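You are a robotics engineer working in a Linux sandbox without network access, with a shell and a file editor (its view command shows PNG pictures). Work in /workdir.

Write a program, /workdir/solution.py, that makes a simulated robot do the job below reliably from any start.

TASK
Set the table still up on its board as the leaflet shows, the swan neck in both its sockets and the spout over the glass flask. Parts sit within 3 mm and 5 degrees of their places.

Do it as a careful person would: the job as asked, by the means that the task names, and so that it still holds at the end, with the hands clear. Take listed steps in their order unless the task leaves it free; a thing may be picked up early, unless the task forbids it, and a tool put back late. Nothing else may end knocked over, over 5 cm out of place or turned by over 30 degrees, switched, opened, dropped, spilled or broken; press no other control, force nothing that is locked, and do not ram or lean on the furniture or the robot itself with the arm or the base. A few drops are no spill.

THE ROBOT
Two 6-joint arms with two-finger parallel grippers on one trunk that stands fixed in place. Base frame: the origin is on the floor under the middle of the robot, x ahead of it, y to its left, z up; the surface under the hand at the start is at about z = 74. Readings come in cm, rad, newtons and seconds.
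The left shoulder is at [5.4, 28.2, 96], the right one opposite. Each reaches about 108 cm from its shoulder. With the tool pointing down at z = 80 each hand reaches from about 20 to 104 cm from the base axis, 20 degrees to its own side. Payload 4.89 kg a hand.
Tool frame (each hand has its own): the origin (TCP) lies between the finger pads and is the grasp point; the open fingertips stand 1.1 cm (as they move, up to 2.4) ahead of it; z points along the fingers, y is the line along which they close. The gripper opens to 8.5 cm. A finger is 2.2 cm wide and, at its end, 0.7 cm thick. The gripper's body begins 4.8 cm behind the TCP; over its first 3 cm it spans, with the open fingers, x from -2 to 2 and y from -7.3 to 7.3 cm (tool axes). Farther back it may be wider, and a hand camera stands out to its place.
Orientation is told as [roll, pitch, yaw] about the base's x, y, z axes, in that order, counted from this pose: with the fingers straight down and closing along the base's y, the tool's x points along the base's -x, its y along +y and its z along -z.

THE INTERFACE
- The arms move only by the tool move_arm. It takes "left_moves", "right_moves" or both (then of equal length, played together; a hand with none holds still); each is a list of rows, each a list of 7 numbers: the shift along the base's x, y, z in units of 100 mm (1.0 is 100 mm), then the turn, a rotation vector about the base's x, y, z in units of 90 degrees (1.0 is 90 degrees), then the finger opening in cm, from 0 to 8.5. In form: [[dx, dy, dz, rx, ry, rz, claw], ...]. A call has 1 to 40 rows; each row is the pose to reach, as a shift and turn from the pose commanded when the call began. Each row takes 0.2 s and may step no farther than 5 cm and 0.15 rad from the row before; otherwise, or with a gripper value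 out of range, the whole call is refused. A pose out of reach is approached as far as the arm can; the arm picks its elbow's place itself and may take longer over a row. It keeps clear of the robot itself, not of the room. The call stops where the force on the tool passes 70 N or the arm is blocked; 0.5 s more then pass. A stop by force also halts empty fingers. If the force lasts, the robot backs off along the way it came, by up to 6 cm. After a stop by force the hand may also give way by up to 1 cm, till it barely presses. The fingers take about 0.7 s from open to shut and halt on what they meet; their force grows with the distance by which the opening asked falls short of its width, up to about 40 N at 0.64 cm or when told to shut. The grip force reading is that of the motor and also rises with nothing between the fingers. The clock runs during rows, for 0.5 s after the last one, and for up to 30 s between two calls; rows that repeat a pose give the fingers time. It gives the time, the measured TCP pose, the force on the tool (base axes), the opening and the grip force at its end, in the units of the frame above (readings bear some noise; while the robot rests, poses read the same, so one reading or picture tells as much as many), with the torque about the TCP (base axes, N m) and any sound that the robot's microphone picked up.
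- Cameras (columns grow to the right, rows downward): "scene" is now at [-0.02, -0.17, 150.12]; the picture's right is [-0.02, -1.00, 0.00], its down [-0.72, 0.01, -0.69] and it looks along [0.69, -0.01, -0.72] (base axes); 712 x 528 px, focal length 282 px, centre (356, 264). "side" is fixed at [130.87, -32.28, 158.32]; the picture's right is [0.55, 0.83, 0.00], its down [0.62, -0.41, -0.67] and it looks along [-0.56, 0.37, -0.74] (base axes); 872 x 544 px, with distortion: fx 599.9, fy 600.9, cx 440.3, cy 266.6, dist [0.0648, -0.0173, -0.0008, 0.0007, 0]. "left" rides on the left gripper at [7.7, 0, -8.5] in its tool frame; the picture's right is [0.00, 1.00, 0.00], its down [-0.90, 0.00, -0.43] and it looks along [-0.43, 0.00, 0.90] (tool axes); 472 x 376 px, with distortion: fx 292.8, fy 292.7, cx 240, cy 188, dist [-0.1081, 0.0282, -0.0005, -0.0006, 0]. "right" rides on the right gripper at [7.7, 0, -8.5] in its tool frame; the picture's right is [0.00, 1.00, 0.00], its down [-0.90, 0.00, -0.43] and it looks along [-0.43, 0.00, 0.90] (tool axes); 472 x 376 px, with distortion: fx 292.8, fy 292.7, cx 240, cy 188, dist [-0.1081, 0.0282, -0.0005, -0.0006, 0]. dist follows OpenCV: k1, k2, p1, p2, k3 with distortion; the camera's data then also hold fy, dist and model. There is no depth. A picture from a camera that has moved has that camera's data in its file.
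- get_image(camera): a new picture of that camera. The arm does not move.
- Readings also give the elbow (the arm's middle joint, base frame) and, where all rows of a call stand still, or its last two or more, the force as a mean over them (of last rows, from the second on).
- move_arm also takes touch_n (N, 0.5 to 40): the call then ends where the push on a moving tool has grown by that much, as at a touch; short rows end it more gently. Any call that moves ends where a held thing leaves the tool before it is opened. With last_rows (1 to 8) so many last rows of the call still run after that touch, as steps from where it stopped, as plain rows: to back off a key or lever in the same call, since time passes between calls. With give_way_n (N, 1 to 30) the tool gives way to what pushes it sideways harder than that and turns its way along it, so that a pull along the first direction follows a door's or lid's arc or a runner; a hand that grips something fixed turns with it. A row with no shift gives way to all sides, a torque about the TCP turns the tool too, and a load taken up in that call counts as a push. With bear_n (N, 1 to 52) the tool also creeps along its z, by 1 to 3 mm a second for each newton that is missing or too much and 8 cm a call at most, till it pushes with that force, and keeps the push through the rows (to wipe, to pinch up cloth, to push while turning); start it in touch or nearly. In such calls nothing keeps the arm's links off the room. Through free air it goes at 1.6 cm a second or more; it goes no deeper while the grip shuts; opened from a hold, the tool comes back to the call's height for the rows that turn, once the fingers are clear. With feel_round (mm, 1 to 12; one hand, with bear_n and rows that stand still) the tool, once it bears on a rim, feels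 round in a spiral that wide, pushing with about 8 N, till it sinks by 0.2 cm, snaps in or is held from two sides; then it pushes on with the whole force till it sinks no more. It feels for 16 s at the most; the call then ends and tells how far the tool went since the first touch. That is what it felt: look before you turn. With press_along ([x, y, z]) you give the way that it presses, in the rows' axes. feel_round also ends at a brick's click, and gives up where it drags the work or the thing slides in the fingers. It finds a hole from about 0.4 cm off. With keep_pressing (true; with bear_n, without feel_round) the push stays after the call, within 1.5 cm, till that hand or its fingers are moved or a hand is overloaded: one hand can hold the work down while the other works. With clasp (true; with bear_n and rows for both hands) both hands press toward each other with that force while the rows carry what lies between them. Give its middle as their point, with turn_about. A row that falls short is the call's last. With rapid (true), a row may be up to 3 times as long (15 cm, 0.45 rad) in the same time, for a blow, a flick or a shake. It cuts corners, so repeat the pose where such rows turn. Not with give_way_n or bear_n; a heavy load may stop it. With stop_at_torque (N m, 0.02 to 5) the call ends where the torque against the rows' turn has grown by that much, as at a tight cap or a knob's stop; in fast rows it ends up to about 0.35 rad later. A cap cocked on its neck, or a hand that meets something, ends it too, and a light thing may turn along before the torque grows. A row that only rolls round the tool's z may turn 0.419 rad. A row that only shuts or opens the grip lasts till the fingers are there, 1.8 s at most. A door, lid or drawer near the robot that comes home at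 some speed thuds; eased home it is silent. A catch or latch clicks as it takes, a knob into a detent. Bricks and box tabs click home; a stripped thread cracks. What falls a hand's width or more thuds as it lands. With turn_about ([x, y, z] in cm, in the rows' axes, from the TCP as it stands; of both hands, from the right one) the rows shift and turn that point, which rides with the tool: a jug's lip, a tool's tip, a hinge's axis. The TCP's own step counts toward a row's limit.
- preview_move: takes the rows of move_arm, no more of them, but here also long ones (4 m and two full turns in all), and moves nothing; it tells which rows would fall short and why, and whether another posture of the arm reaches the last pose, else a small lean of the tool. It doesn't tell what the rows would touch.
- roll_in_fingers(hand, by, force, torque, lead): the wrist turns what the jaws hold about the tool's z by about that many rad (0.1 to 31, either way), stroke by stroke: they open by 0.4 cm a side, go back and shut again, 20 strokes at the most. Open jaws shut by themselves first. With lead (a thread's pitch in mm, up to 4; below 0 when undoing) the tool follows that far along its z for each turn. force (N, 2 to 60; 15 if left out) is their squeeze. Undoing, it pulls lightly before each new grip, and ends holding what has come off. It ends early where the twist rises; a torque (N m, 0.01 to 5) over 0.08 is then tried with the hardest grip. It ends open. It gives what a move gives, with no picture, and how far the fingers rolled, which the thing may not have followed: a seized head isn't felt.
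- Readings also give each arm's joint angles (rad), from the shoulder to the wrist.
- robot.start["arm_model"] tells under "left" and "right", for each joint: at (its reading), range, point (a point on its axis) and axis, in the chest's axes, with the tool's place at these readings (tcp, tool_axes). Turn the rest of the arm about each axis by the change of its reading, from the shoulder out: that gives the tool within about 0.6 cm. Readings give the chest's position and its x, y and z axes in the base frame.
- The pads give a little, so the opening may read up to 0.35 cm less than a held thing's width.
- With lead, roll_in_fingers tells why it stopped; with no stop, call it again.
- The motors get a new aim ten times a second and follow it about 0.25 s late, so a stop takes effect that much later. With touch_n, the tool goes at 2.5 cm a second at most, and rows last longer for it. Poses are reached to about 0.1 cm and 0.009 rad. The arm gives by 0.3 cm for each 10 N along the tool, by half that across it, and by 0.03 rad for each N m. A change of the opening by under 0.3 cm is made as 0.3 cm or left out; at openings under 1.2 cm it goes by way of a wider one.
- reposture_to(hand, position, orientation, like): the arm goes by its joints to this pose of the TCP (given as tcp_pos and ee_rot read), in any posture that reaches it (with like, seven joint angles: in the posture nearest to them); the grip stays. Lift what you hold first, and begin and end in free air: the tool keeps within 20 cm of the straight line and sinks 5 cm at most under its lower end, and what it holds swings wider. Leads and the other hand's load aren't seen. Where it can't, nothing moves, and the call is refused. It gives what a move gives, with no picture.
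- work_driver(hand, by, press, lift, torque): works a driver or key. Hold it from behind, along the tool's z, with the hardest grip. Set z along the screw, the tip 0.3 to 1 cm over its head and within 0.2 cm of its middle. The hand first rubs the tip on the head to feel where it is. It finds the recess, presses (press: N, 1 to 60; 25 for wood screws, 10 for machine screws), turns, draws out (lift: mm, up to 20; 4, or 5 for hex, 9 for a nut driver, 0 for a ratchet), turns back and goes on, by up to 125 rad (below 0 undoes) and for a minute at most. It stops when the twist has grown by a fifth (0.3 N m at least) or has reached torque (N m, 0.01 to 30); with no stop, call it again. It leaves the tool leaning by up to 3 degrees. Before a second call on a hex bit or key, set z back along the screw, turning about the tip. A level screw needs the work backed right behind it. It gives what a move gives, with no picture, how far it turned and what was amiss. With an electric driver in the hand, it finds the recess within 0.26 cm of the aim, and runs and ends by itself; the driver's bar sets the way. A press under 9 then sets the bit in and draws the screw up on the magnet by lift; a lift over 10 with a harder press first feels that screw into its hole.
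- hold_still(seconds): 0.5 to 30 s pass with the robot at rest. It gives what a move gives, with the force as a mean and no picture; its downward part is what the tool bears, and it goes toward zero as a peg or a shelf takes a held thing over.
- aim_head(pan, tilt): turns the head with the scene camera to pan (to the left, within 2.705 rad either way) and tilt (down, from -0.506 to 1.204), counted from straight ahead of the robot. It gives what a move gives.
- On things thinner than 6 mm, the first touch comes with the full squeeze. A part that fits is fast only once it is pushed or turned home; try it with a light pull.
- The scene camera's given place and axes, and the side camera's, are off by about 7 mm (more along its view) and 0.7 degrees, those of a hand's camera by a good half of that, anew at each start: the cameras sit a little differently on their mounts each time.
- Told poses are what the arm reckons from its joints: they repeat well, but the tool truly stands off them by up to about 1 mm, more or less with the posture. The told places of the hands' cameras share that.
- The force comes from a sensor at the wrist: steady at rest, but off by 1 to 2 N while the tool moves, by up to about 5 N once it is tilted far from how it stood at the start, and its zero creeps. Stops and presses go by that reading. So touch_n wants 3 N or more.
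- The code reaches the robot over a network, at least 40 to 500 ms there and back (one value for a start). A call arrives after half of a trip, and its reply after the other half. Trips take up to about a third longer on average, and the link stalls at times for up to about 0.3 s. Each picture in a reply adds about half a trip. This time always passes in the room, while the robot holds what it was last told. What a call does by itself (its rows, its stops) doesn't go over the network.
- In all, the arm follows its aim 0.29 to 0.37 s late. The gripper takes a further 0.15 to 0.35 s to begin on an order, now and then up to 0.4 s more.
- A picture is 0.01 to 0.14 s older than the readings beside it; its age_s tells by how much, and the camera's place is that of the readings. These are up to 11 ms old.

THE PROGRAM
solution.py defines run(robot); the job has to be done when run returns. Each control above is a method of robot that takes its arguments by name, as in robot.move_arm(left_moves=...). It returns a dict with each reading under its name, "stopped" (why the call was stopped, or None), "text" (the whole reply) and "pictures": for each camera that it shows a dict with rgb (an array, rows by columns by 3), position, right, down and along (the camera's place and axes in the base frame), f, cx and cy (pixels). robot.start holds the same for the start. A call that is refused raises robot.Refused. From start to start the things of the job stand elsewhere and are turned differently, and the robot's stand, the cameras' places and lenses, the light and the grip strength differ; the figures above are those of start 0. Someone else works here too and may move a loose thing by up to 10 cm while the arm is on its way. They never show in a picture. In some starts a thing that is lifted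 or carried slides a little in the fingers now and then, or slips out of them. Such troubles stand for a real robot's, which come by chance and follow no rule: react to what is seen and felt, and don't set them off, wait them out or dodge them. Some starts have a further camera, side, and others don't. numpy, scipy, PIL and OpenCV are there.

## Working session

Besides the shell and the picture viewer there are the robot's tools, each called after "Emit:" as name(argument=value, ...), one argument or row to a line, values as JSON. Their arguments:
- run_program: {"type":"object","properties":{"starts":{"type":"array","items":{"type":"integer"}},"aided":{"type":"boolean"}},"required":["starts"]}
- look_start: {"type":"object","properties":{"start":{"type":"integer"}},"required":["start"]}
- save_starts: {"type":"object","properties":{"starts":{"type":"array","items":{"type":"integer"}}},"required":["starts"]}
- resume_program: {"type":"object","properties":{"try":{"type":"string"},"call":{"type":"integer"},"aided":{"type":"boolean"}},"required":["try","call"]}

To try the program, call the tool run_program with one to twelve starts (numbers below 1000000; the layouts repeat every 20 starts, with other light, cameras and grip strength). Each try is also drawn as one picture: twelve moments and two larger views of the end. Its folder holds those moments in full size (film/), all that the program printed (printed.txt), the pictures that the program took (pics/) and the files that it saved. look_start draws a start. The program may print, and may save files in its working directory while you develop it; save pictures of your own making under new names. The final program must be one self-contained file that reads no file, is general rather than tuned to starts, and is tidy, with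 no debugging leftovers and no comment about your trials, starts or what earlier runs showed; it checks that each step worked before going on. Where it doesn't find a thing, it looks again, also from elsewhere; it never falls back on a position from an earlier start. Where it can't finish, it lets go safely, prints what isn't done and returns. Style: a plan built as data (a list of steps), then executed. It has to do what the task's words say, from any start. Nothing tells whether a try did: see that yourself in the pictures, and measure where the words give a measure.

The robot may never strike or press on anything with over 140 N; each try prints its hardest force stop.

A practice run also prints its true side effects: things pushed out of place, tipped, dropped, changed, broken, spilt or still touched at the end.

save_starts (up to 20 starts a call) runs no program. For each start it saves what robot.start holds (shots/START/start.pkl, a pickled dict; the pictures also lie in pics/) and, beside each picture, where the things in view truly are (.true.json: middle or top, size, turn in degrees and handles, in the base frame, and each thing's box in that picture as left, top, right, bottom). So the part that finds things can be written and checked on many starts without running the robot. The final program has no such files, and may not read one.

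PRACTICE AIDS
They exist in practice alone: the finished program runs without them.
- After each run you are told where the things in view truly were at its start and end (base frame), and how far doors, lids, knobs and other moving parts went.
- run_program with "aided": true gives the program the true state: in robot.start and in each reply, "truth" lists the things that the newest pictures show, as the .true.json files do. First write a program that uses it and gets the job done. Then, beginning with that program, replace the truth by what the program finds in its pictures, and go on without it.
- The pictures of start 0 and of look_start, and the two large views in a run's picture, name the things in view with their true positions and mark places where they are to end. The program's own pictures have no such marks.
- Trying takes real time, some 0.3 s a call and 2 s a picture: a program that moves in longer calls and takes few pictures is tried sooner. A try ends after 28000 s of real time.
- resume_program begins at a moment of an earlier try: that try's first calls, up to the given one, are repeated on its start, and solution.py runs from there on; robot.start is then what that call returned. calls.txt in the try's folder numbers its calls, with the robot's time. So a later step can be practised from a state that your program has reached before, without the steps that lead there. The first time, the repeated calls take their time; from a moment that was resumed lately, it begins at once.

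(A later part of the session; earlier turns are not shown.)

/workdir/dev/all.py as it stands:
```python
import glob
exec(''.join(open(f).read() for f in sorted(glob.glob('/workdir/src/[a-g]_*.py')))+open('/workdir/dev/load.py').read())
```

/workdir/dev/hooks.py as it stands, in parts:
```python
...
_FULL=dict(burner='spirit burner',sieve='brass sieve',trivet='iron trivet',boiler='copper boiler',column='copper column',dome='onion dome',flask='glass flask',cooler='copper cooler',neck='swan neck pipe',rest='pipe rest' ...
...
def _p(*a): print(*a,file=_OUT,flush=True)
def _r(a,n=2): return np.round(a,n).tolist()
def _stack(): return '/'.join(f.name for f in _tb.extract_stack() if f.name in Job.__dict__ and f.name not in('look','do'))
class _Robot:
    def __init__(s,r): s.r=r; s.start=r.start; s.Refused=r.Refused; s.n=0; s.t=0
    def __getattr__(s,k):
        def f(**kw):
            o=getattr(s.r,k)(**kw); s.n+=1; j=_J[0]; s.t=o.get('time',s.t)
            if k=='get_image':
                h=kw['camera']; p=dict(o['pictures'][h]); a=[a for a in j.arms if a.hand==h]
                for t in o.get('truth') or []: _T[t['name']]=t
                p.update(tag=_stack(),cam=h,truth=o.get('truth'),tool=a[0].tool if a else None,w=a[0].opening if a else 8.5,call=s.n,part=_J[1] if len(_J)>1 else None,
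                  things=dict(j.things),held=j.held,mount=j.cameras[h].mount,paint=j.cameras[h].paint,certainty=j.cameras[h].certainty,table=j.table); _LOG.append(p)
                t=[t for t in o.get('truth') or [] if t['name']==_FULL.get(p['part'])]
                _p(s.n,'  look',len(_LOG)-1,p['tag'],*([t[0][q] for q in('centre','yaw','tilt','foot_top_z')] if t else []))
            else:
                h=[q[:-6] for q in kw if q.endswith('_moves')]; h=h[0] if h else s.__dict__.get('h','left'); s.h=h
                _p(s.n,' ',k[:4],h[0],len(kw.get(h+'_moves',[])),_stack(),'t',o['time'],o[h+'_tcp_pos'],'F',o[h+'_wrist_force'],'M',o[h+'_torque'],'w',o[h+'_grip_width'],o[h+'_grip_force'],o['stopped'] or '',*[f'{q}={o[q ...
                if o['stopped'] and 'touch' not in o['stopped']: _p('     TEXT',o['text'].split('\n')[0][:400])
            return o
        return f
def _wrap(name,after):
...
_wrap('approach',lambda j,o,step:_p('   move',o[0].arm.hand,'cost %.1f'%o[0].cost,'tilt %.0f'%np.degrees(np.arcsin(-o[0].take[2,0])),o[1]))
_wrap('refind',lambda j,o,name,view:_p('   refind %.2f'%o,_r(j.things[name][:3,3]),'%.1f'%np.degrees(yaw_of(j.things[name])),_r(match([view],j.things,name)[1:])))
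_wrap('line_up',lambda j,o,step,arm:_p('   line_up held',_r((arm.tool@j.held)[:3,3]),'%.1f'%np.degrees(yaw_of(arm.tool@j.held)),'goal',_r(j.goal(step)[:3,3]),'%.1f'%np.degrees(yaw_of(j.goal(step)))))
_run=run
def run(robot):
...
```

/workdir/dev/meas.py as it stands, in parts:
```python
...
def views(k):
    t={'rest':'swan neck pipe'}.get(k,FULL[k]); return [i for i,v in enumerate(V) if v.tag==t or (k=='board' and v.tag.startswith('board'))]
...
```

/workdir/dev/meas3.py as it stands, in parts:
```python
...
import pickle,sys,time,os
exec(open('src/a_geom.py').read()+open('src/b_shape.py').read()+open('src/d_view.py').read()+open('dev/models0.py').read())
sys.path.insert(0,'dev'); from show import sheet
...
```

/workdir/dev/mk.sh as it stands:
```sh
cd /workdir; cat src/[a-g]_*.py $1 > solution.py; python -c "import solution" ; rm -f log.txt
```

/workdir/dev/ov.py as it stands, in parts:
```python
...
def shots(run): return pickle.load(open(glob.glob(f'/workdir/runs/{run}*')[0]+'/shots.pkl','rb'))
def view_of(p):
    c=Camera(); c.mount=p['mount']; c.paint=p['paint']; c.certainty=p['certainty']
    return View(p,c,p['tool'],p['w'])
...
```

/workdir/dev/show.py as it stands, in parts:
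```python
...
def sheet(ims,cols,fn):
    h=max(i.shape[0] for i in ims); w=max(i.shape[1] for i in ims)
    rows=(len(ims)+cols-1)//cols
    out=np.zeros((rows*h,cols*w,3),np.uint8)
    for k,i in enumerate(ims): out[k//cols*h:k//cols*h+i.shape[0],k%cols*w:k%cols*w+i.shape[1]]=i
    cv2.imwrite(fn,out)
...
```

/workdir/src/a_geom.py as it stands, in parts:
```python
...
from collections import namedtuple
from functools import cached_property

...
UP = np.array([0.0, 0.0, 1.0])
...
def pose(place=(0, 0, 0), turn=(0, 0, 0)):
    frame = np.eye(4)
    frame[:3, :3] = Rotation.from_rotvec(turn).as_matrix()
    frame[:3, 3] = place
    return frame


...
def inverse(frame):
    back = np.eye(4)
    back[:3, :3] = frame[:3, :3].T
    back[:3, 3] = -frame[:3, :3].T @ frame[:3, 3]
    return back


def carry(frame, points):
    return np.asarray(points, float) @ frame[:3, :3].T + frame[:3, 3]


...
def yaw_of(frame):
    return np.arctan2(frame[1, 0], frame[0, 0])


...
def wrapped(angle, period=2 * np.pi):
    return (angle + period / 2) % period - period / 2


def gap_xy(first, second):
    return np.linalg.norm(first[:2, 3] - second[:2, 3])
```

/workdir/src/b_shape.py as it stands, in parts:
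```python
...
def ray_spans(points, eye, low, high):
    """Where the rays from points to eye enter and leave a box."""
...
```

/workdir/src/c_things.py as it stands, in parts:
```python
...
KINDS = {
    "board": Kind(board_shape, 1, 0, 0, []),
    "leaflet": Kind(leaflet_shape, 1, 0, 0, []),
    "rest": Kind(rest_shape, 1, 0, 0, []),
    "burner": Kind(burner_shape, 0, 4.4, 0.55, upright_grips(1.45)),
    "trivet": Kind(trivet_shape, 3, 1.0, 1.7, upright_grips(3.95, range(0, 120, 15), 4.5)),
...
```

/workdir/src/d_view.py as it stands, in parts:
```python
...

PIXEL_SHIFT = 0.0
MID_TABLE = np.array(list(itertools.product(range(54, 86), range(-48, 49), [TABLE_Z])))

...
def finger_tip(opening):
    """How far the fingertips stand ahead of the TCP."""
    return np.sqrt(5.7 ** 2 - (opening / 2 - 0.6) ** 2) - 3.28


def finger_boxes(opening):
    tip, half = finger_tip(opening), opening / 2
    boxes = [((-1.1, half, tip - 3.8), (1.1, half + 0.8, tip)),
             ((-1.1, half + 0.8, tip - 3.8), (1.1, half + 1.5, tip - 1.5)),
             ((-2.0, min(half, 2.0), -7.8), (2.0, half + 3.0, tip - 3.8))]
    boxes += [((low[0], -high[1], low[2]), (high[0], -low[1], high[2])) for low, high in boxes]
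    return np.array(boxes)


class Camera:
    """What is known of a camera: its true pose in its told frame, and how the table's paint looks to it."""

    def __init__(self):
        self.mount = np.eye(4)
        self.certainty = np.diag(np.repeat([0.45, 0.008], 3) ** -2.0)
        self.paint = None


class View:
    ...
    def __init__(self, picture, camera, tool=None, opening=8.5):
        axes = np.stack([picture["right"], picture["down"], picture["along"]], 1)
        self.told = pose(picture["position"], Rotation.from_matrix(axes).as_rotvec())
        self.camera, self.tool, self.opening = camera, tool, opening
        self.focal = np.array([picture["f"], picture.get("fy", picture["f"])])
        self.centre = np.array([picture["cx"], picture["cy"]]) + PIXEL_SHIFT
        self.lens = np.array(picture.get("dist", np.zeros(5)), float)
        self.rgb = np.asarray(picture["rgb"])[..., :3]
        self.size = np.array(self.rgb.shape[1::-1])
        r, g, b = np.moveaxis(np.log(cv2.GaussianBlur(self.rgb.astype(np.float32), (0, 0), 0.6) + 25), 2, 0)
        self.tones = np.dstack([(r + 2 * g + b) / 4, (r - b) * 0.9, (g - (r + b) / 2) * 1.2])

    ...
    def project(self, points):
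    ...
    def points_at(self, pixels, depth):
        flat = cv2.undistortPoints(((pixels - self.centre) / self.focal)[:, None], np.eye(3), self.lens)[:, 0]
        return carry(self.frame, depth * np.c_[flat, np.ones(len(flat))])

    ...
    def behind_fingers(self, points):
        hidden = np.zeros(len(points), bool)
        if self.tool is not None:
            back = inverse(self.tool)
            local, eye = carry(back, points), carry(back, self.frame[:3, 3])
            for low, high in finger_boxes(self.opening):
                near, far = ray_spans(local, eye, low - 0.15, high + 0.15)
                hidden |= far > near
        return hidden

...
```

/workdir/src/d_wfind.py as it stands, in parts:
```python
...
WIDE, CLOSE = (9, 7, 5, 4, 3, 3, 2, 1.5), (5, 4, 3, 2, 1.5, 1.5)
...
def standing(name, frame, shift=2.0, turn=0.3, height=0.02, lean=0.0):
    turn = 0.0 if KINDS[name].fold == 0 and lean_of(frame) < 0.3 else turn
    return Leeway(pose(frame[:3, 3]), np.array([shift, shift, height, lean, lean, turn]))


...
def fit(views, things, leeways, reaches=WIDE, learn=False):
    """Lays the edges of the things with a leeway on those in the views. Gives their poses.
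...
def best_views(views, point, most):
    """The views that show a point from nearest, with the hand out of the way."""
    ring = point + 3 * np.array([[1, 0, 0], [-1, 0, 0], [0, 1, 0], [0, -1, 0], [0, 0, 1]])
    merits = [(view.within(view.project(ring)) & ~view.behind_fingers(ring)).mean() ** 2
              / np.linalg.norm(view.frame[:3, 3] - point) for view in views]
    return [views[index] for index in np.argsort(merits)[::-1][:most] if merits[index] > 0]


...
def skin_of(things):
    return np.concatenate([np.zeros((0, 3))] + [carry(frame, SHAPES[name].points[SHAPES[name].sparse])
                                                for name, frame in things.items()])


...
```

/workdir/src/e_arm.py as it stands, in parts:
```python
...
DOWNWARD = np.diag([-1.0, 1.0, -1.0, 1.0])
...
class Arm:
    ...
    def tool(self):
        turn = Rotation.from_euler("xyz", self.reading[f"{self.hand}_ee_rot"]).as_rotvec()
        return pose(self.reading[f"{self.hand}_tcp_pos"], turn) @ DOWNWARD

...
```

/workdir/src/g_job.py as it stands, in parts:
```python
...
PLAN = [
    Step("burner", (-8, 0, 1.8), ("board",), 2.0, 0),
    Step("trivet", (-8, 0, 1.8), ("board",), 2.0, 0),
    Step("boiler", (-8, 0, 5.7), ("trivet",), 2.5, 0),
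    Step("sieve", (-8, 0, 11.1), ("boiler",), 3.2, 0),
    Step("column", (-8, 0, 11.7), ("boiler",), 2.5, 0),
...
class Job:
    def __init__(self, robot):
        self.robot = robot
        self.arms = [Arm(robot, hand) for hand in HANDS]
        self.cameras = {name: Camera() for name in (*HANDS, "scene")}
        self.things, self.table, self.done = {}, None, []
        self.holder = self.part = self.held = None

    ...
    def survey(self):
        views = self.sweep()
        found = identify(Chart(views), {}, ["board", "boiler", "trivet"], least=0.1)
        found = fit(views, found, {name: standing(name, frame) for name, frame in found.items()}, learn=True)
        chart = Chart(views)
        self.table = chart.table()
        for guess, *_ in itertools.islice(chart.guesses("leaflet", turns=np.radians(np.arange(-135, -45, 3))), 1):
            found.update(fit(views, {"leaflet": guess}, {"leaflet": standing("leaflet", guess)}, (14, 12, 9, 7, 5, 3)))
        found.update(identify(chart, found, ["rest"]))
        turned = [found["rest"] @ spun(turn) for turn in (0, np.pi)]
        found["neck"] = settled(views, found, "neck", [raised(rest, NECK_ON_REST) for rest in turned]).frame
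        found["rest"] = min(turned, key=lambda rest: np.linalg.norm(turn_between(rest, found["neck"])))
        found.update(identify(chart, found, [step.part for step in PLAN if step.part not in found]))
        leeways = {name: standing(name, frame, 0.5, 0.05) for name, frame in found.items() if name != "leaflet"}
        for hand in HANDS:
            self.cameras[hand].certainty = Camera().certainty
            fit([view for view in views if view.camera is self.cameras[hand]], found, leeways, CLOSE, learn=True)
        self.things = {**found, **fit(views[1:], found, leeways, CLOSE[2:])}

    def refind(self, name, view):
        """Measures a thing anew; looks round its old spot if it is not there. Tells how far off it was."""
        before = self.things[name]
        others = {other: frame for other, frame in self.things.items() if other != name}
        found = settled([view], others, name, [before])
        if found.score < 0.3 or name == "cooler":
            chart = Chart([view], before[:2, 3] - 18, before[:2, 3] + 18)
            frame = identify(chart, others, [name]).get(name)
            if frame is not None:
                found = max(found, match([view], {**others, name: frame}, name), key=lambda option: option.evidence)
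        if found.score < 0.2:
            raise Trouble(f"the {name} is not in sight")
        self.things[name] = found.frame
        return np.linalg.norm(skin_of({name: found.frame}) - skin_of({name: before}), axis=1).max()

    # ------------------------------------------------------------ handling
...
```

View /workdir/dev/a.png

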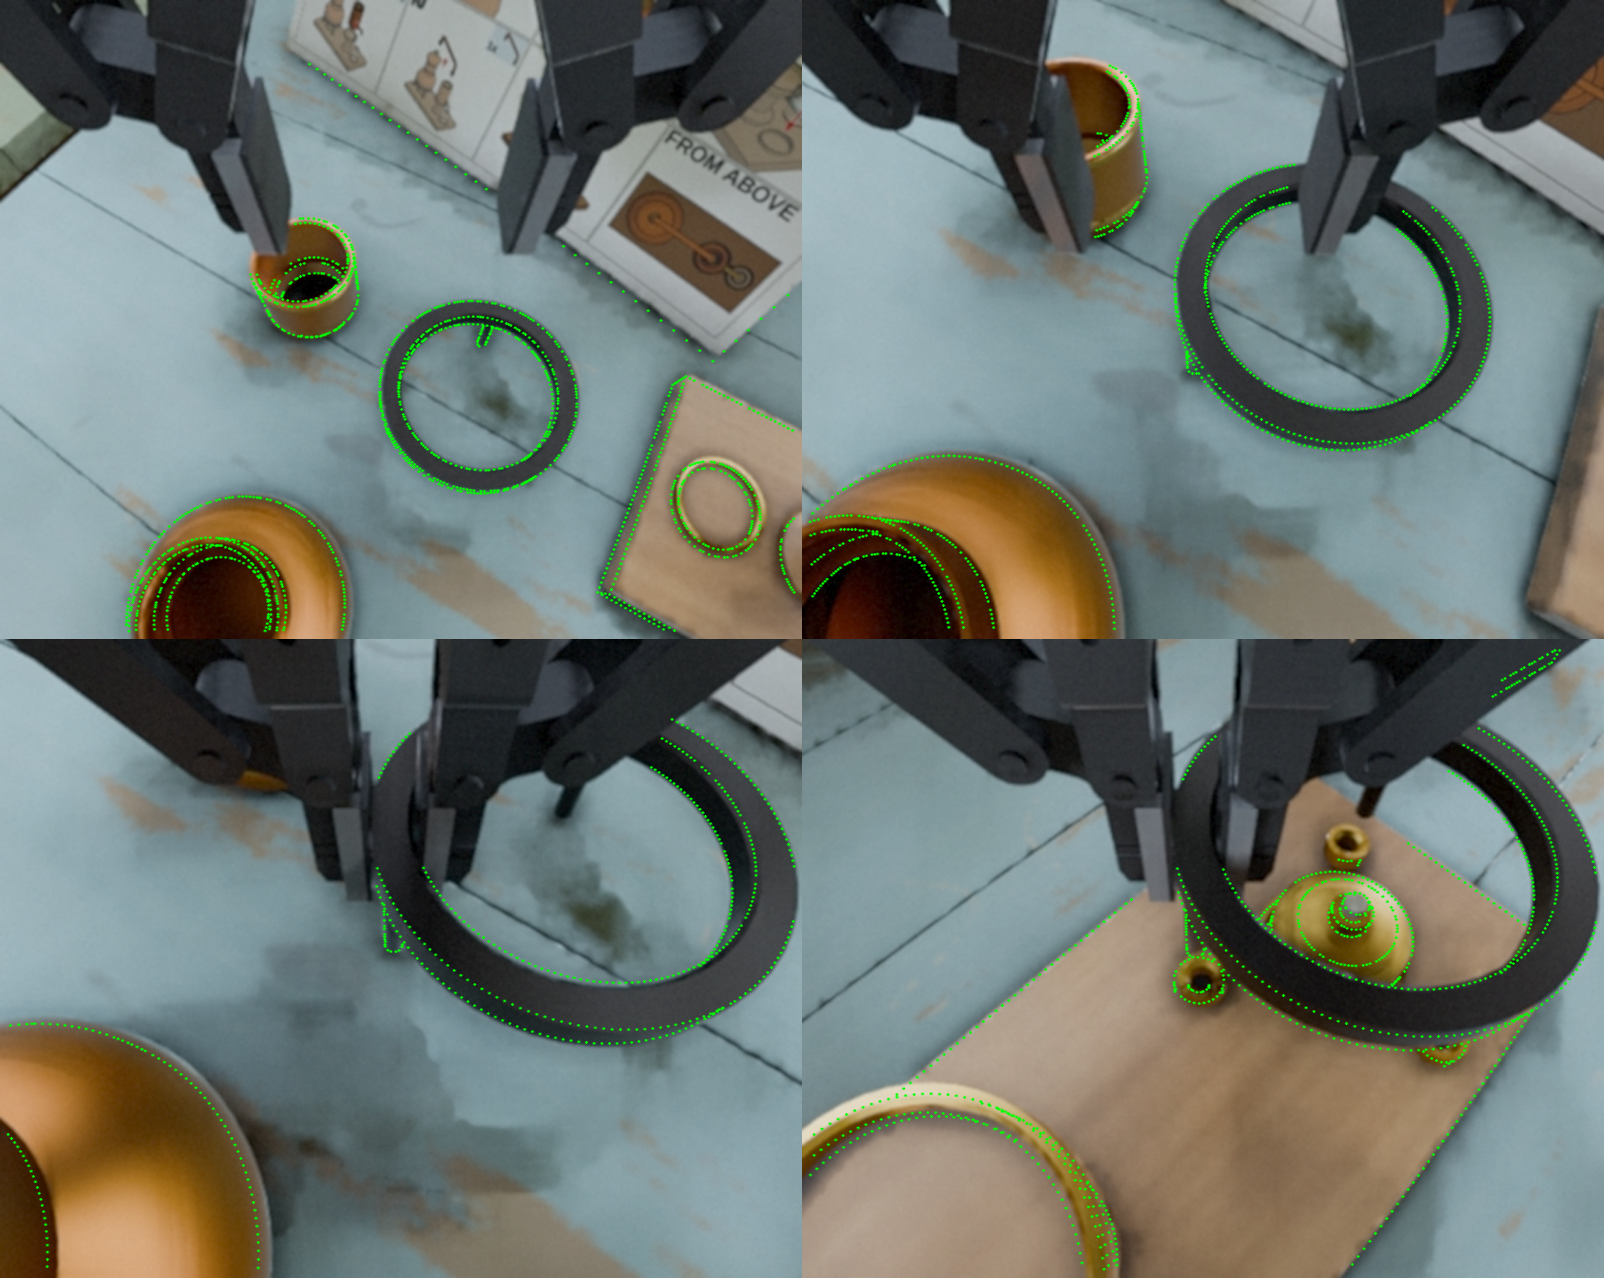

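```bash
cd /workdir && python - <<'EOF'
import re
s=open('src/d_view.py').read()
a=s.index('def finger_boxes'); b=s.index('class Camera')
s=s[:a]+'''@lru_cache(maxsize=64)
def finger_bars(opening):
    """The fingers and their links as boxes: the way from the tool frame into each, and its half sizes."""
    tip, half = finger_tip(opening), opening / 2
    inner, outer = (half + 0.75, tip - 4.45), (half + 2.55, tip - 5.1)
    swing = np.arcsin((half - 0.6) / 5.7) - 0.58
    crank = (3.06 + 3.17 * np.cos(swing), -8.35 - 3.17 * np.sin(swing))
    links = [((half + 0.38, tip - 0.4), (half + 0.38, tip - 3.4), 0.4, 1.12),
             ((half + 1.1, tip - 2.0), (half + 1.1, tip - 4.4), 0.45, 0.8),
             (inner, outer, 0.65, 0.8), (outer, crank, 0.6, 1.35), (inner, (1.3, -7.75), 0.6, 1.95)]
    bars = []
    for (start, end, thick, wide), side in itertools.product(links, (-1, 1)):
        (y, z), (run, rise) = np.add(start, end) / 2, np.subtract(end, start)
        frame = pose((0, side * y, z), (np.arctan2(rise, side * run), 0, 0))
        bars.append((inverse(frame), np.array([wide, np.hypot(run, rise) / 2 + thick, thick]) + 0.12))
    return bars


'''+s[b:]
s=s.replace('''            back = inverse(self.tool)
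            local, eye = carry(back, points), carry(back, self.frame[:3, 3])
            for low, high in finger_boxes(self.opening):
                near, far = ray_spans(local, eye, low - 0.15, high + 0.15)
                hidden |= far > near
''','''            for into, size in finger_bars(round(self.opening, 1)):
                back = into @ inverse(self.tool)
                near, far = ray_spans(carry(back, points), carry(back, self.frame[:3, 3]), -size, size)
                hidden |= far > near
''')
s=s.replace('PIXEL_SHIFT = 0.0\n','').replace(' + PIXEL_SHIFT','')
open('src/d_view.py','w').write(s)
s=open('src/a_geom.py').read().replace('import cached_property','import cached_property, lru_cache'); open('src/a_geom.py','w').write(s)
EOF
cat > /tmp/f.py <<'EOF'
exec(open('/workdir/dev/ov.py').read())
S=shots('009'); ims=[]
for i in (15,18,22,26):
    v=view_of(S[i]); px=np.indices((472,376)).T.reshape(-1,2).astype(float)
    m=v.behind_fingers(v.points_at(px,40)).reshape(376,472).astype(np.uint8)
    im=(255*(v.rgb[...,::-1]/255.)**.55).astype(np.uint8).copy()
    im[(cv2.dilate(m,np.ones((3,3)))-m)>0]=(0,0,255)
    ims.append(cv2.resize(im[150:][::-1,::-1],None,fx=1.5,fy=1.5))
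sheet(ims,2,'dev/a.png')
EOF
python /tmp/f.py
```

```text
(no output)
```

View /workdir/dev/a.png

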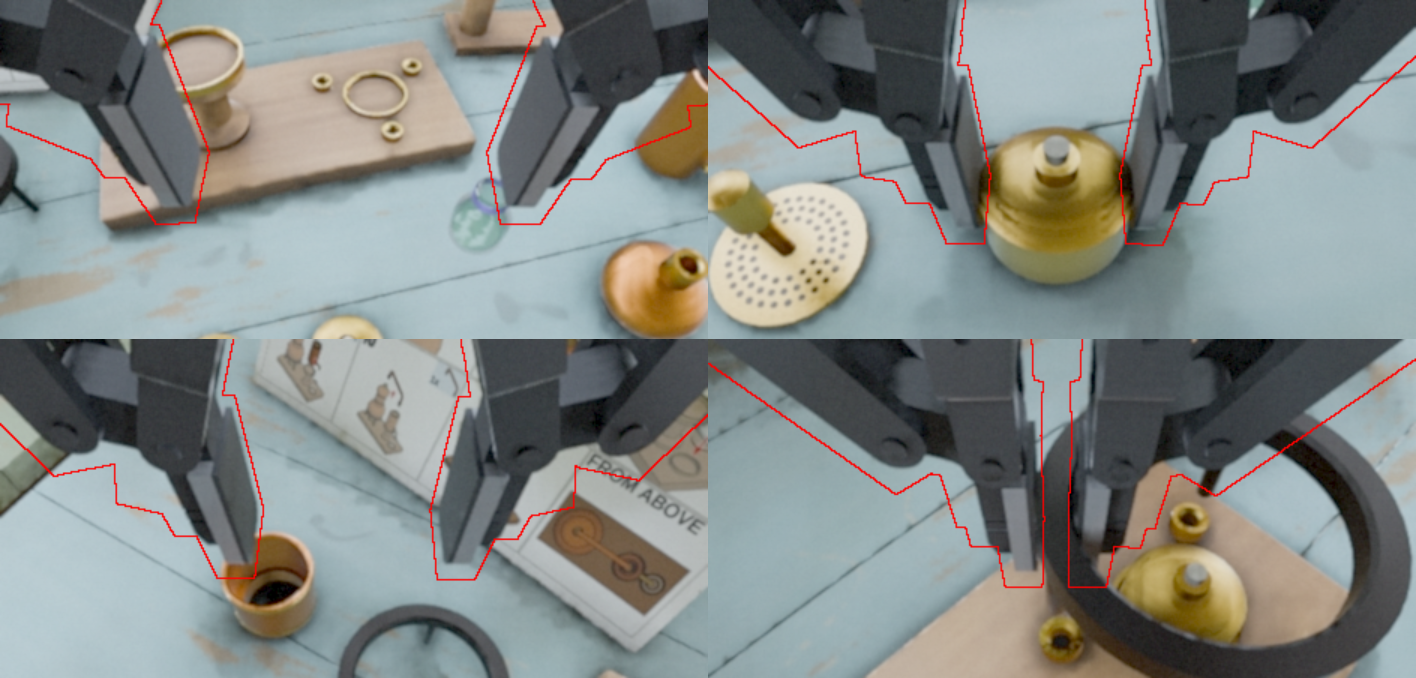

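```bash
cd /workdir && cat > /tmp/g.py <<'EOF'
exec(open('/workdir/dev/ov.py').read())
S=shots('009')
def yz(i,u,w,x,ox,oy):
    v=view_of(S[i]); px=np.array([[471-(u-ox)/1.5,375-(w-oy)/1.5]])
    b=inverse(v.tool); p=carry(b,v.points_at(px,10))[0]; e=carry(b,v.frame[:3,3]); q=e+(p-e)*(x-e[0])/(p[0]-e[0])
    return np.round([abs(q[1])-v.opening/2,q[2]-finger_tip(v.opening)],2)
for x in (1.1,1.35,1.95):
  print(x,'outer',yz(26,908,452,x,708,339),yz(26,1213,451,x,708,339),yz(18,815,103,x,708,0),yz(18,1297,103,x,708,0),yz(22,66,434,x,0,339),yz(22,627,434,x,0,339))
  print(x,'inner',yz(26,992,470,x,708,339),yz(26,1131,470,x,708,339),yz(18,908,124,x,708,0),yz(18,1203,124,x,708,0),yz(22,168,456,x,0,339),yz(22,523,456,x,0,339))
print('tip',yz(26,1025,568,1.1,708,339),yz(26,1092,568,1.1,708,339),yz(18,962,227,1.1,708,0),yz(22,243,562,1.1,0,339))
print('coupler lower edge',yz(26,708,345,1.35,708,339),yz(26,895,467,1.35,708,339))
EOF
python /tmp/g.py
```

```text
1.1 outer [ 2.35 -4.85] [ 2.52 -4.92] [ 2.41 -4.98] [ 2.47 -4.99] [ 2.6  -4.95] [ 2.59 -5.03]
1.1 inner [ 0.75 -4.34] [ 1.   -4.36] [ 0.74 -4.35] [ 0.8  -4.36] [ 0.79 -4.31] [ 0.79 -4.37]
1.35 outer [ 2.23 -5.09] [ 2.41 -5.15] [ 2.23 -5.2 ] [ 2.29 -5.21] [ 2.4  -5.16] [ 2.39 -5.24]
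1.35 inner [ 0.7  -4.59] [ 0.94 -4.61] [ 0.62 -4.6 ] [ 0.69 -4.61] [ 0.65 -4.54] [ 0.66 -4.6 ]
1.95 outer [ 1.97 -5.65] [ 2.13 -5.7 ] [ 1.8  -5.73] [ 1.87 -5.73] [ 1.9  -5.67] [ 1.92 -5.75]
1.95 inner [ 0.58 -5.2 ] [ 0.8  -5.21] [ 0.35 -5.18] [ 0.42 -5.19] [ 0.31 -5.11] [ 0.35 -5.17]
tip [ 0.3 -0.6] [ 0.48 -0.62] [ 0.36 -0.49] [ 0.07 -0.41]
coupler lower edge [ 4.7  -7.34] [ 2.61 -4.71]
```

```bash
cd /workdir && cat > /tmp/g.py <<'EOF'
exec(open('/workdir/dev/ov.py').read())
S=shots('009'); ims=[]
for i in (15,18,26):
    v=view_of(S[i]); z=4
    im=cv2.resize((255*(v.rgb[...,::-1]/255.)**.55).astype(np.uint8),None,fx=z,fy=z,interpolation=cv2.INTER_CUBIC)
    h=v.opening/2;t=finger_tip(v.opening)
    P=[(x,s*(h+y),t-d) for x in(-1.1,1.1) for y in(0,.7) for d in(0,3.75) for s in(1,-1)]
    Q=v.project(carry(v.tool,P))
    for q in Q: cv2.circle(im,tuple(np.round((q+.5)*z).astype(int)),3,(0,0,255),-1)
    c=Q[0::2].mean(0)*z
    ims.append(im[int(c[1])-230:int(c[1])+230,int(c[0])-200:int(c[0])+200][::-1,::-1])
    print(v.camera.mount[:3,3])
sheet(ims,3,'dev/a.png')
EOF
python /tmp/g.py
```

```text
[-0.00793608 -0.04457073  0.01904297]
[-0.00793608 -0.04457073  0.01904297]
[-0.00793608 -0.04457073  0.01904297]
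```

View /workdir/dev/a.png

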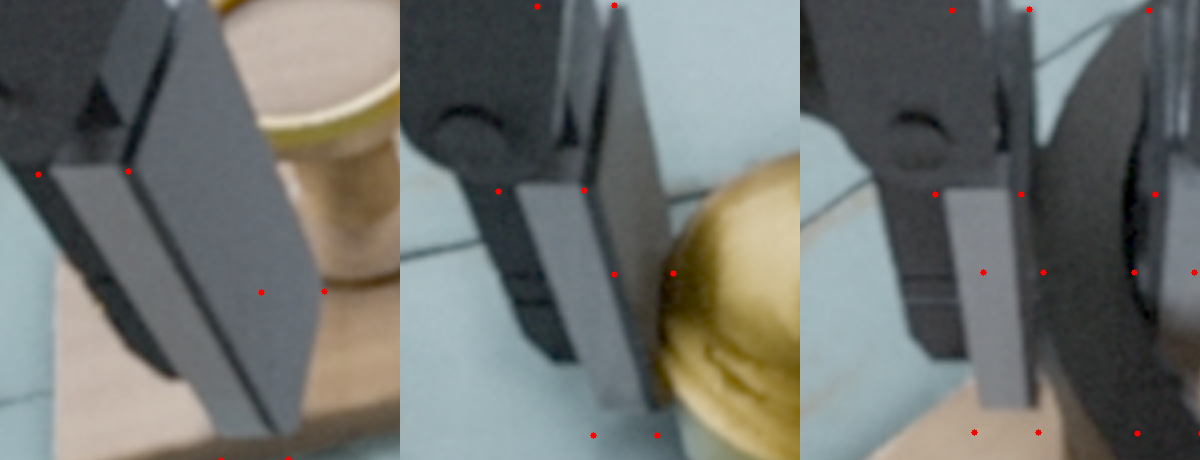

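```bash
cd /workdir && python - <<'EOF'
s=open('src/d_view.py').read()
a=s.index('    links = [((half'); b=s.index('    return bars')
s=s[:a]+'''    links = [((half + 0.3, tip - 0.6), (half + 0.3, tip - 3.5), 0.33, 1.1),
             ((half + 0.95, tip - 1.7), (half + 0.95, tip - 4.4), 0.35, 0.7),
             (inner, outer, 0.35, 0.8), (outer, crank, 0.5, 1.1), (inner, (1.3, -7.75), 0.5, 1.3)]
    bars = []
    for (start, end, thick, wide), side in itertools.product(links, (-1, 1)):
        (y, z), (run, rise) = np.add(start, end) / 2, np.subtract(end, start)
        frame = pose((0, side * y, z), (np.arctan2(rise, side * run), 0, 0))
        bars.append((inverse(frame), np.array([wide, np.hypot(run, rise) / 2 + 0.33, thick]) + 0.1))
'''+s[b:]
open('src/d_view.py','w').write(s)
EOF
python /tmp/f.py
```

```text
(no output)
```

View /workdir/dev/a.png

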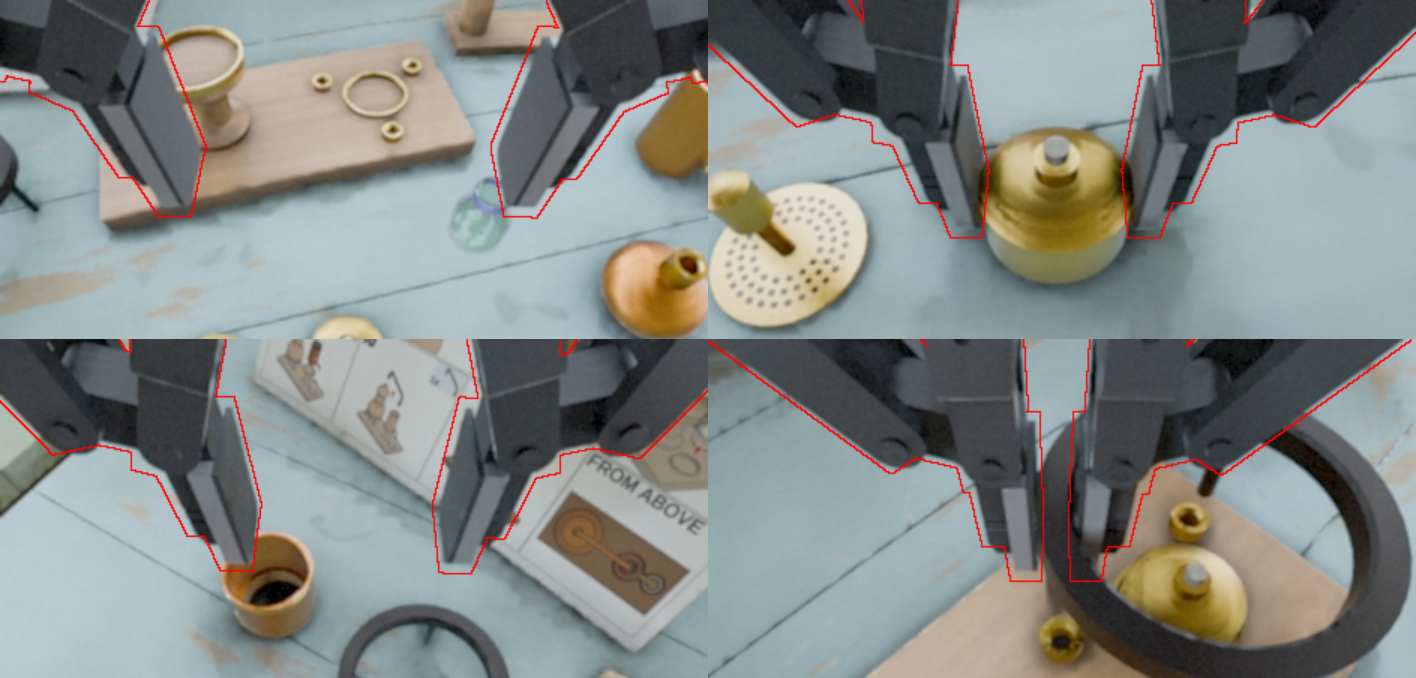

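```bash
cd /workdir && python - <<'EOF'
s=open('src/g_job.py').read()
s=s.replace('''        self.things[name] = found.frame
        return np.linalg.norm(skin_of({name: found.frame}) - skin_of({name: before}), axis=1).max()
''','''        off = np.linalg.norm(skin_of({name: found.frame}) - skin_of({name: before}), axis=1).max()
        self.sights[name] = self.sights[name] + [view] if gap_xy(found.frame, before) < 0.5 and off < 1.5 else [view]
        start = before if len(self.sights[name]) > 1 else found.frame
        self.things.update(fit(self.sights[name], {**others, name: start}, {name: standing(name, start)}, CLOSE))
        return off
''')
s=s.replace('''        self.things = {**found, **fit(views[1:], found, leeways, CLOSE[2:])}
''','''        self.things = {**found, **fit(views[1:], found, leeways, CLOSE[2:])}
        self.sights = {name: best_views(views[1:], frame[:3, 3], 3) for name, frame in self.things.items()}
''')
s=s.replace("self.things, self.table, self.done = {}, None, []","self.things, self.sights, self.table, self.done = {}, {}, None, []")
open('src/g_job.py','w').write(s)
s=open('dev/hooks.py').read()
s=s.replace('''                t=[t for t in o.get('truth') or [] if t['name']==_FULL.get(p['part'])]
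                _p(s.n,'  look',len(_LOG)-1,p['tag'],*([t[0][q] for q in('centre','yaw','tilt','foot_top_z')] if t else []))
''','''                _p(s.n,'  look',len(_LOG)-1,p['tag'],_true(o,a[0].tool if a else None))
''')
s=s.replace('''o['stopped'] or '',*[''','''(o['stopped'] or '').replace('the force on the tool changed by as much as was asked; the commanded pose now lies on the row','touch')[:160],_true(o,tool_of(o,h)) if j.held is not None else '',*[''')
s=s.replace('''                if o['stopped'] and 'touch' not in o['stopped']: _p('     TEXT',o['text'].split('\\n')[0][:400])
''','''                for t in o.get('truth') or []: _T[t['name']]=t
                for l in o['text'].split('\\n'):
                    if any(w in l for w in('sound','thud','heard','click','microphone')) and 'truth' not in l: _p('     TEXT',l[:300])
''')
s=s.replace('''class _Robot:''','''def tool_of(o,h): return pose(o[h+'_tcp_pos'],Rotation.from_euler('xyz',o[h+'_ee_rot']).as_rotvec())@DOWNWARD
def _true(o,tool):
    t=[t for t in o.get('truth') or [] if len(_J)>1 and t['name']==_FULL.get(_J[1])]
    if not t: return ''
    t=t[0]; return 'TRUE %s y%d t%d z%s'%(t['centre'],t['yaw'],t['tilt'],t['foot_top_z'][0])+(' inhand %s'%_r(carry(inverse(tool),t['centre']),1) if tool is not None and _J[0].held is not None else '')
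def _err(k,f):
    t=_T.get(_FULL[k])
    if not t: return ''
    y=np.radians(t['yaw']); c=np.array([*t['centre'][:2],t['foot_top_z'][0]])
    if k=='cooler': c[:2]-=1.72*np.array([np.cos(y),np.sin(y)])
    fold=KINDS[k].fold
    return '%s err %s %s'%(k,_r(f[:3,3]-c),'%.1f'%np.degrees(wrapped(yaw_of(f)-y,2*np.pi/fold)) if fold else '')
class _Robot:''')
s=s.replace('''_r(j.things[name][:3,3]),'%.1f'%np.degrees(yaw_of(j.things[name])),''','''_err(name,j.things[name]),''')
a=s.index("_wrap('line_up'"); b=s.index('_run=run')
s=s[:a]+'''_wrap('line_up',lambda j,o,step,arm:_p('   line_up',_err(step.part,arm.tool@j.held),*[_err(k,j.things[k]) for k in step.on]))
'''+s[b:]
open('dev/hooks.py','w').write(s)
EOF
sh dev/mk.sh dev/hooks.py
```

```text
(no output)
```

Emit:
run_program(
  starts=[1],
  aided=true,
)

```text
start 1: the program ran to its end; ended at 527 s after 242 calls; force stops 0; side effects: none; picture: runs/010_start1/film.png
truly, at the start (base frame, cm): still board middle [71.9, 12.3, 79.1], turned 91.0 degrees; spirit burner middle [51.8, 11.8, 75.7], turned -150.0 degrees; iron trivet middle [70.2, 37.1, 76.2], turned -74.0 degrees; copper boiler middle [55.6, 41.8, 77.5], turned 168.0 degrees; brass sieve middle [52.9, 20.2, 75.7], turned -153.0 degrees; copper column middle [71.5, 48.8, 76.5], turned 101.0 degrees; onion dome middle [50.4, -8.9, 76.9], turned -21.0 degrees; copper cooler middle [60.4, -19.9, 78.5], turned -158.0 degrees; swan neck pipe middle [78.8, -14.3, 80.2], turned -98.0 degrees; glass flask middle [58.6, 0.4, 76.5], turned -131.0 degrees; pipe rest middle [78.8, -14.3, 77.7], turned -98.0 degrees
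truly, at the end (base frame, cm): still board middle [71.9, 12.3, 79.1], turned 91.0 degrees; spirit burner middle [72.0, 4.3, 77.5], turned -131.0 degrees; iron trivet middle [72.0, 4.2, 78.0], turned -149.0 degrees; copper boiler middle [72.0, 4.3, 83.2], turned 109.0 degrees; brass sieve middle [72.1, 4.2, 86.8], turned -153.0 degrees; copper column middle [72.1, 4.2, 88.2], turned 41.0 degrees; onion dome middle [72.2, 4.2, 92.6], turned 9.0 degrees; copper cooler middle [71.8, 19.0, 86.3], turned 91.0 degrees; swan neck pipe middle [72.0, 10.7, 94.4], turned 91.0 degrees; glass flask middle [71.8, 23.3, 78.3], turned 169.0 degrees
bur-0.06 tri-0.03 boi-0.02 sie-0.11 col-0.06 dom-0.09 fla-0.06 coo-0.04 nec-0.06
```

View /workdir/runs/010_start1/film.png

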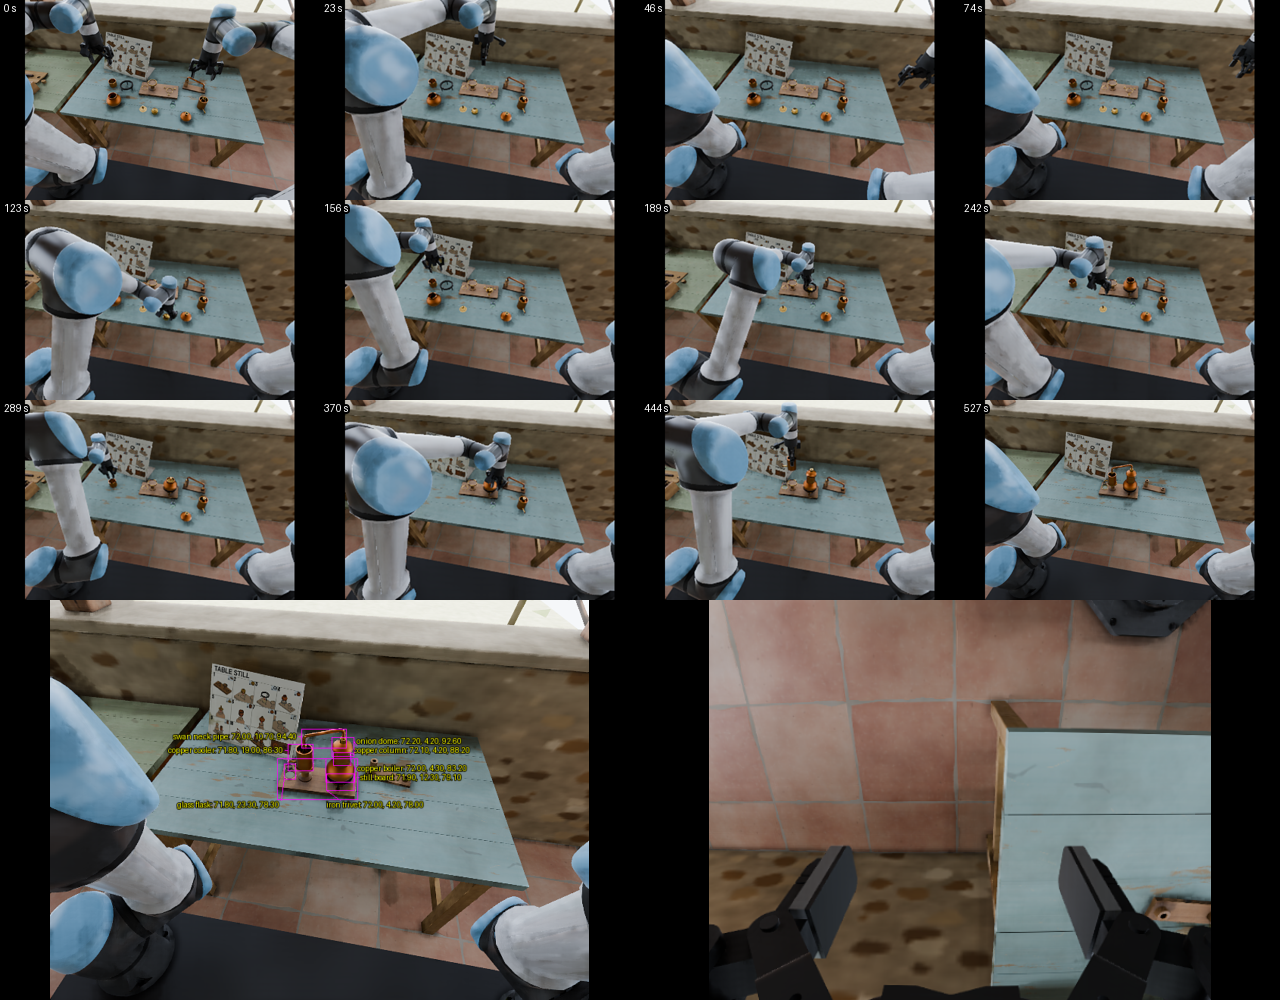

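```bash
cd /workdir && grep -E "==|refind|line_up [a-z]|lower high|move (left|right)|TEXT|TROUBLE" runs/010_start1/log.txt | grep -v look | cut -c1-200; cp solution.py dev/sol_v1_hooks.py
```

```text
== burner
   refind 0.04 burner err [0.05, -0.03, 0.0]  [0.57, 0.88, 1.0, 197.0]
   refind 8.12 burner err [0.33, 0.59, -0.0]  [0.58, 0.8, 1.0, 263.0]
   refind 0.71 burner err [0.1, -0.07, 0.0]  [0.56, 0.89, 1.0, 179.0]
   refind 0.01 burner err [0.1, -0.06, -0.0]  [0.61, 0.87, 1.0, 268.0]
   move left cost 0.6 tilt -0 True
   line_up burner err [0.1, -0.1, 0.02]  board err [0.05, -0.07, 0.06] -0.6
   lower high -0.06 xy [-0.01, 0.03] turn [-0.002, 0.001, -0.0]
== trivet
   refind 0.05 trivet err [0.11, -0.09, -0.05] 0.3 [0.81, 0.73, 0.94, 424.0]
   refind 0.35 trivet err [0.08, -0.07, -0.05] 0.0 [0.74, 0.71, 0.98, 475.0]
   move left cost 1.1 tilt -0 True
   line_up trivet err [0.1, -0.06, 0.04] -0.6 board err [0.06, -0.11, 0.06] -0.5
   lower high -0.03 xy [-0.04, 0.01] turn [0.003, -0.004, -0.001]
== boiler
   refind 0.03 boiler err [0.12, -0.11, 0.0]  [0.66, 0.89, 0.97, 468.0]
   refind 0.05 boiler err [0.13, -0.09, -0.0]  [0.71, 0.83, 0.92, 531.0]
   move left cost 0.7 tilt -0 True
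   line_up boiler err [0.03, -0.04, 0.01]  trivet err [0.14, -0.12, 0.05] -0.9
   lower high -0.02 xy [0.09, -0.0] turn [-0.005, 0.001, 0.006]
== sieve
   refind 0.14 sieve err [0.07, -0.06, -0.0]  [0.72, 0.85, 1.0, 111.0]
   refind 0.07 sieve err [0.04, -0.09, -0.0]  [0.68, 0.9, 0.96, 151.0]
   move left cost 0.7 tilt -0 True
   line_up sieve err [0.05, -0.05, -0.04]  boiler err [0.13, -0.12, 0.06] 
   line_up sieve err [-0.06, -0.03, -0.04]  boiler err [0.14, -0.11, 0.06] 
   lower high -0.11 xy [-0.03, -0.01] turn [0.002, 0.004, -0.004]
== column
   refind 0.03 column err [0.05, -0.05, -0.01]  [0.69, 0.7, 0.7, 324.0]
   refind 0.03 column err [0.04, -0.05, -0.0]  [0.66, 0.87, 0.73, 375.0]
   move left cost 1.0 tilt -0 True
   line_up column err [-0.0, -0.04, 0.08]  boiler err [0.15, -0.1, 0.05] 
   lower high -0.06 xy [0.03, -0.01] turn [-0.004, -0.003, 0.003]
== dome
   refind 0.08 dome err [0.13, -0.0, -0.0]  [0.66, 0.87, 0.97, 192.0]
   refind 0.00 dome err [0.13, -0.0, 0.0]  [0.77, 0.88, 0.86, 255.0]
   move left cost 0.8 tilt -0 True
   line_up dome err [0.11, -0.07, 0.07]  column err [0.11, -0.06, 0.09] 
   lower high -0.09 xy [-0.01, -0.04] turn [-0.001, 0.004, -0.005]
== flask
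   refind 0.28 flask err [0.03, -0.03, 0.0]  [0.53, 0.54, 0.91, 138.0]
   refind 0.06 flask err [0.06, -0.04, 0.0]  [0.51, 0.55, 0.87, 209.0]
   move left cost 0.8 tilt -0 True
   line_up flask err [-0.05, -0.11, 0.11]  board err [0.02, -0.14, 0.08] -0.6
   line_up flask err [-0.08, -0.15, 0.02]  board err [0.02, -0.17, 0.08] -0.5
   lower high -0.06 xy [-0.0, 0.01] turn [0.001, -0.002, -0.001]
== cooler
   refind 0.10 cooler err [0.09, 0.0, -0.01] 0.2 [0.68, 0.76, 0.95, 352.0]
   refind 0.08 cooler err [0.11, 0.02, -0.0] 0.8 [0.52, 0.76, 0.82, 460.0]
   move left cost 1.2 tilt -0 True
   line_up cooler err [0.02, -0.1, 0.11] -0.3 board err [0.04, -0.12, 0.08] -0.6
   lower high -0.04 xy [-0.05, -0.03] turn [-0.002, -0.006, 0.006]
== neck
   refind 0.09 neck err [0.06, -0.01, -0.0] -0.5 [0.83, 0.84, 0.89, 197.0]
   refind 0.10 neck err [0.07, -0.06, -0.0] -0.5 [0.79, 0.75, 0.96, 222.0]
   move right cost 1.4 tilt 8 True
   line_up neck err [-0.06, 0.05, 0.06] -0.8 dome err [-0.02, 0.03, 0.09]  cooler err [0.01, -0.03, 0.09] -0.2
   line_up neck err [-0.1, 0.03, 0.01] -0.8 dome err [-0.02, 0.04, 0.09]  cooler err [0.01, -0.02, 0.09] -0.2
   lower high -0.06 xy [-0.04, 0.0] turn [0.003, -0.002, 0.002]
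```

```bash
cd /workdir && python - <<'EOF'
s=open('dev/hooks.py').read()
a=s.index('_run=run')
s=s[:a]+'''def _final(r):
    for t in r.r.get_image(camera='scene').get('truth') or []: _T[t['name']]=t
    if 'still board' not in _T: return
    b=_T['still board']; B=pose([*b['centre'][:2],74],UP*np.radians(b['yaw'])); out=[]
    for st in PLAN:
        t=_T.get(_FULL[st.part]); y=np.radians(t['yaw']); c=np.array([*t['centre'][:2],t['foot_top_z'][0]])
        if st.part=='cooler': c[:2]-=1.72*np.array([np.cos(y),np.sin(y)])
        d=carry(inverse(B),c)-st.seat; fold=KINDS[st.part].fold
        a=np.degrees(wrapped(y-yaw_of(B),2*np.pi/fold)) if fold else 0
        out.append('%s %.2f'%(st.part[:3],np.linalg.norm(d))+(' y%.0f'%a if abs(a)>1.5 else '')+(' t%d'%t['tilt'] if t['tilt'] else '')); _p('FINAL',st.part,_r(d),a,t['tilt'])
    print('final',', '.join(out))
_run=run
def run(robot):
    r=_Robot(robot)
    try: _run(r)
    except Trouble: pass
    finally:
        _pk.dump(_LOG,open('shots.pkl','wb')); _p(' '.join(_SUM)); print('highs',[q for q in _SUM if abs(float(q[3:]))>.2]); _final(r)
'''
open('dev/hooks.py','w').write(s)
EOF
sh dev/mk.sh dev/hooks.py; df -h /workdir | tail -1; du -sh runs/010_start1
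```

```text
/dev/vda        252G  2.1G   80G   3% /
67M	runs/010_start1
```

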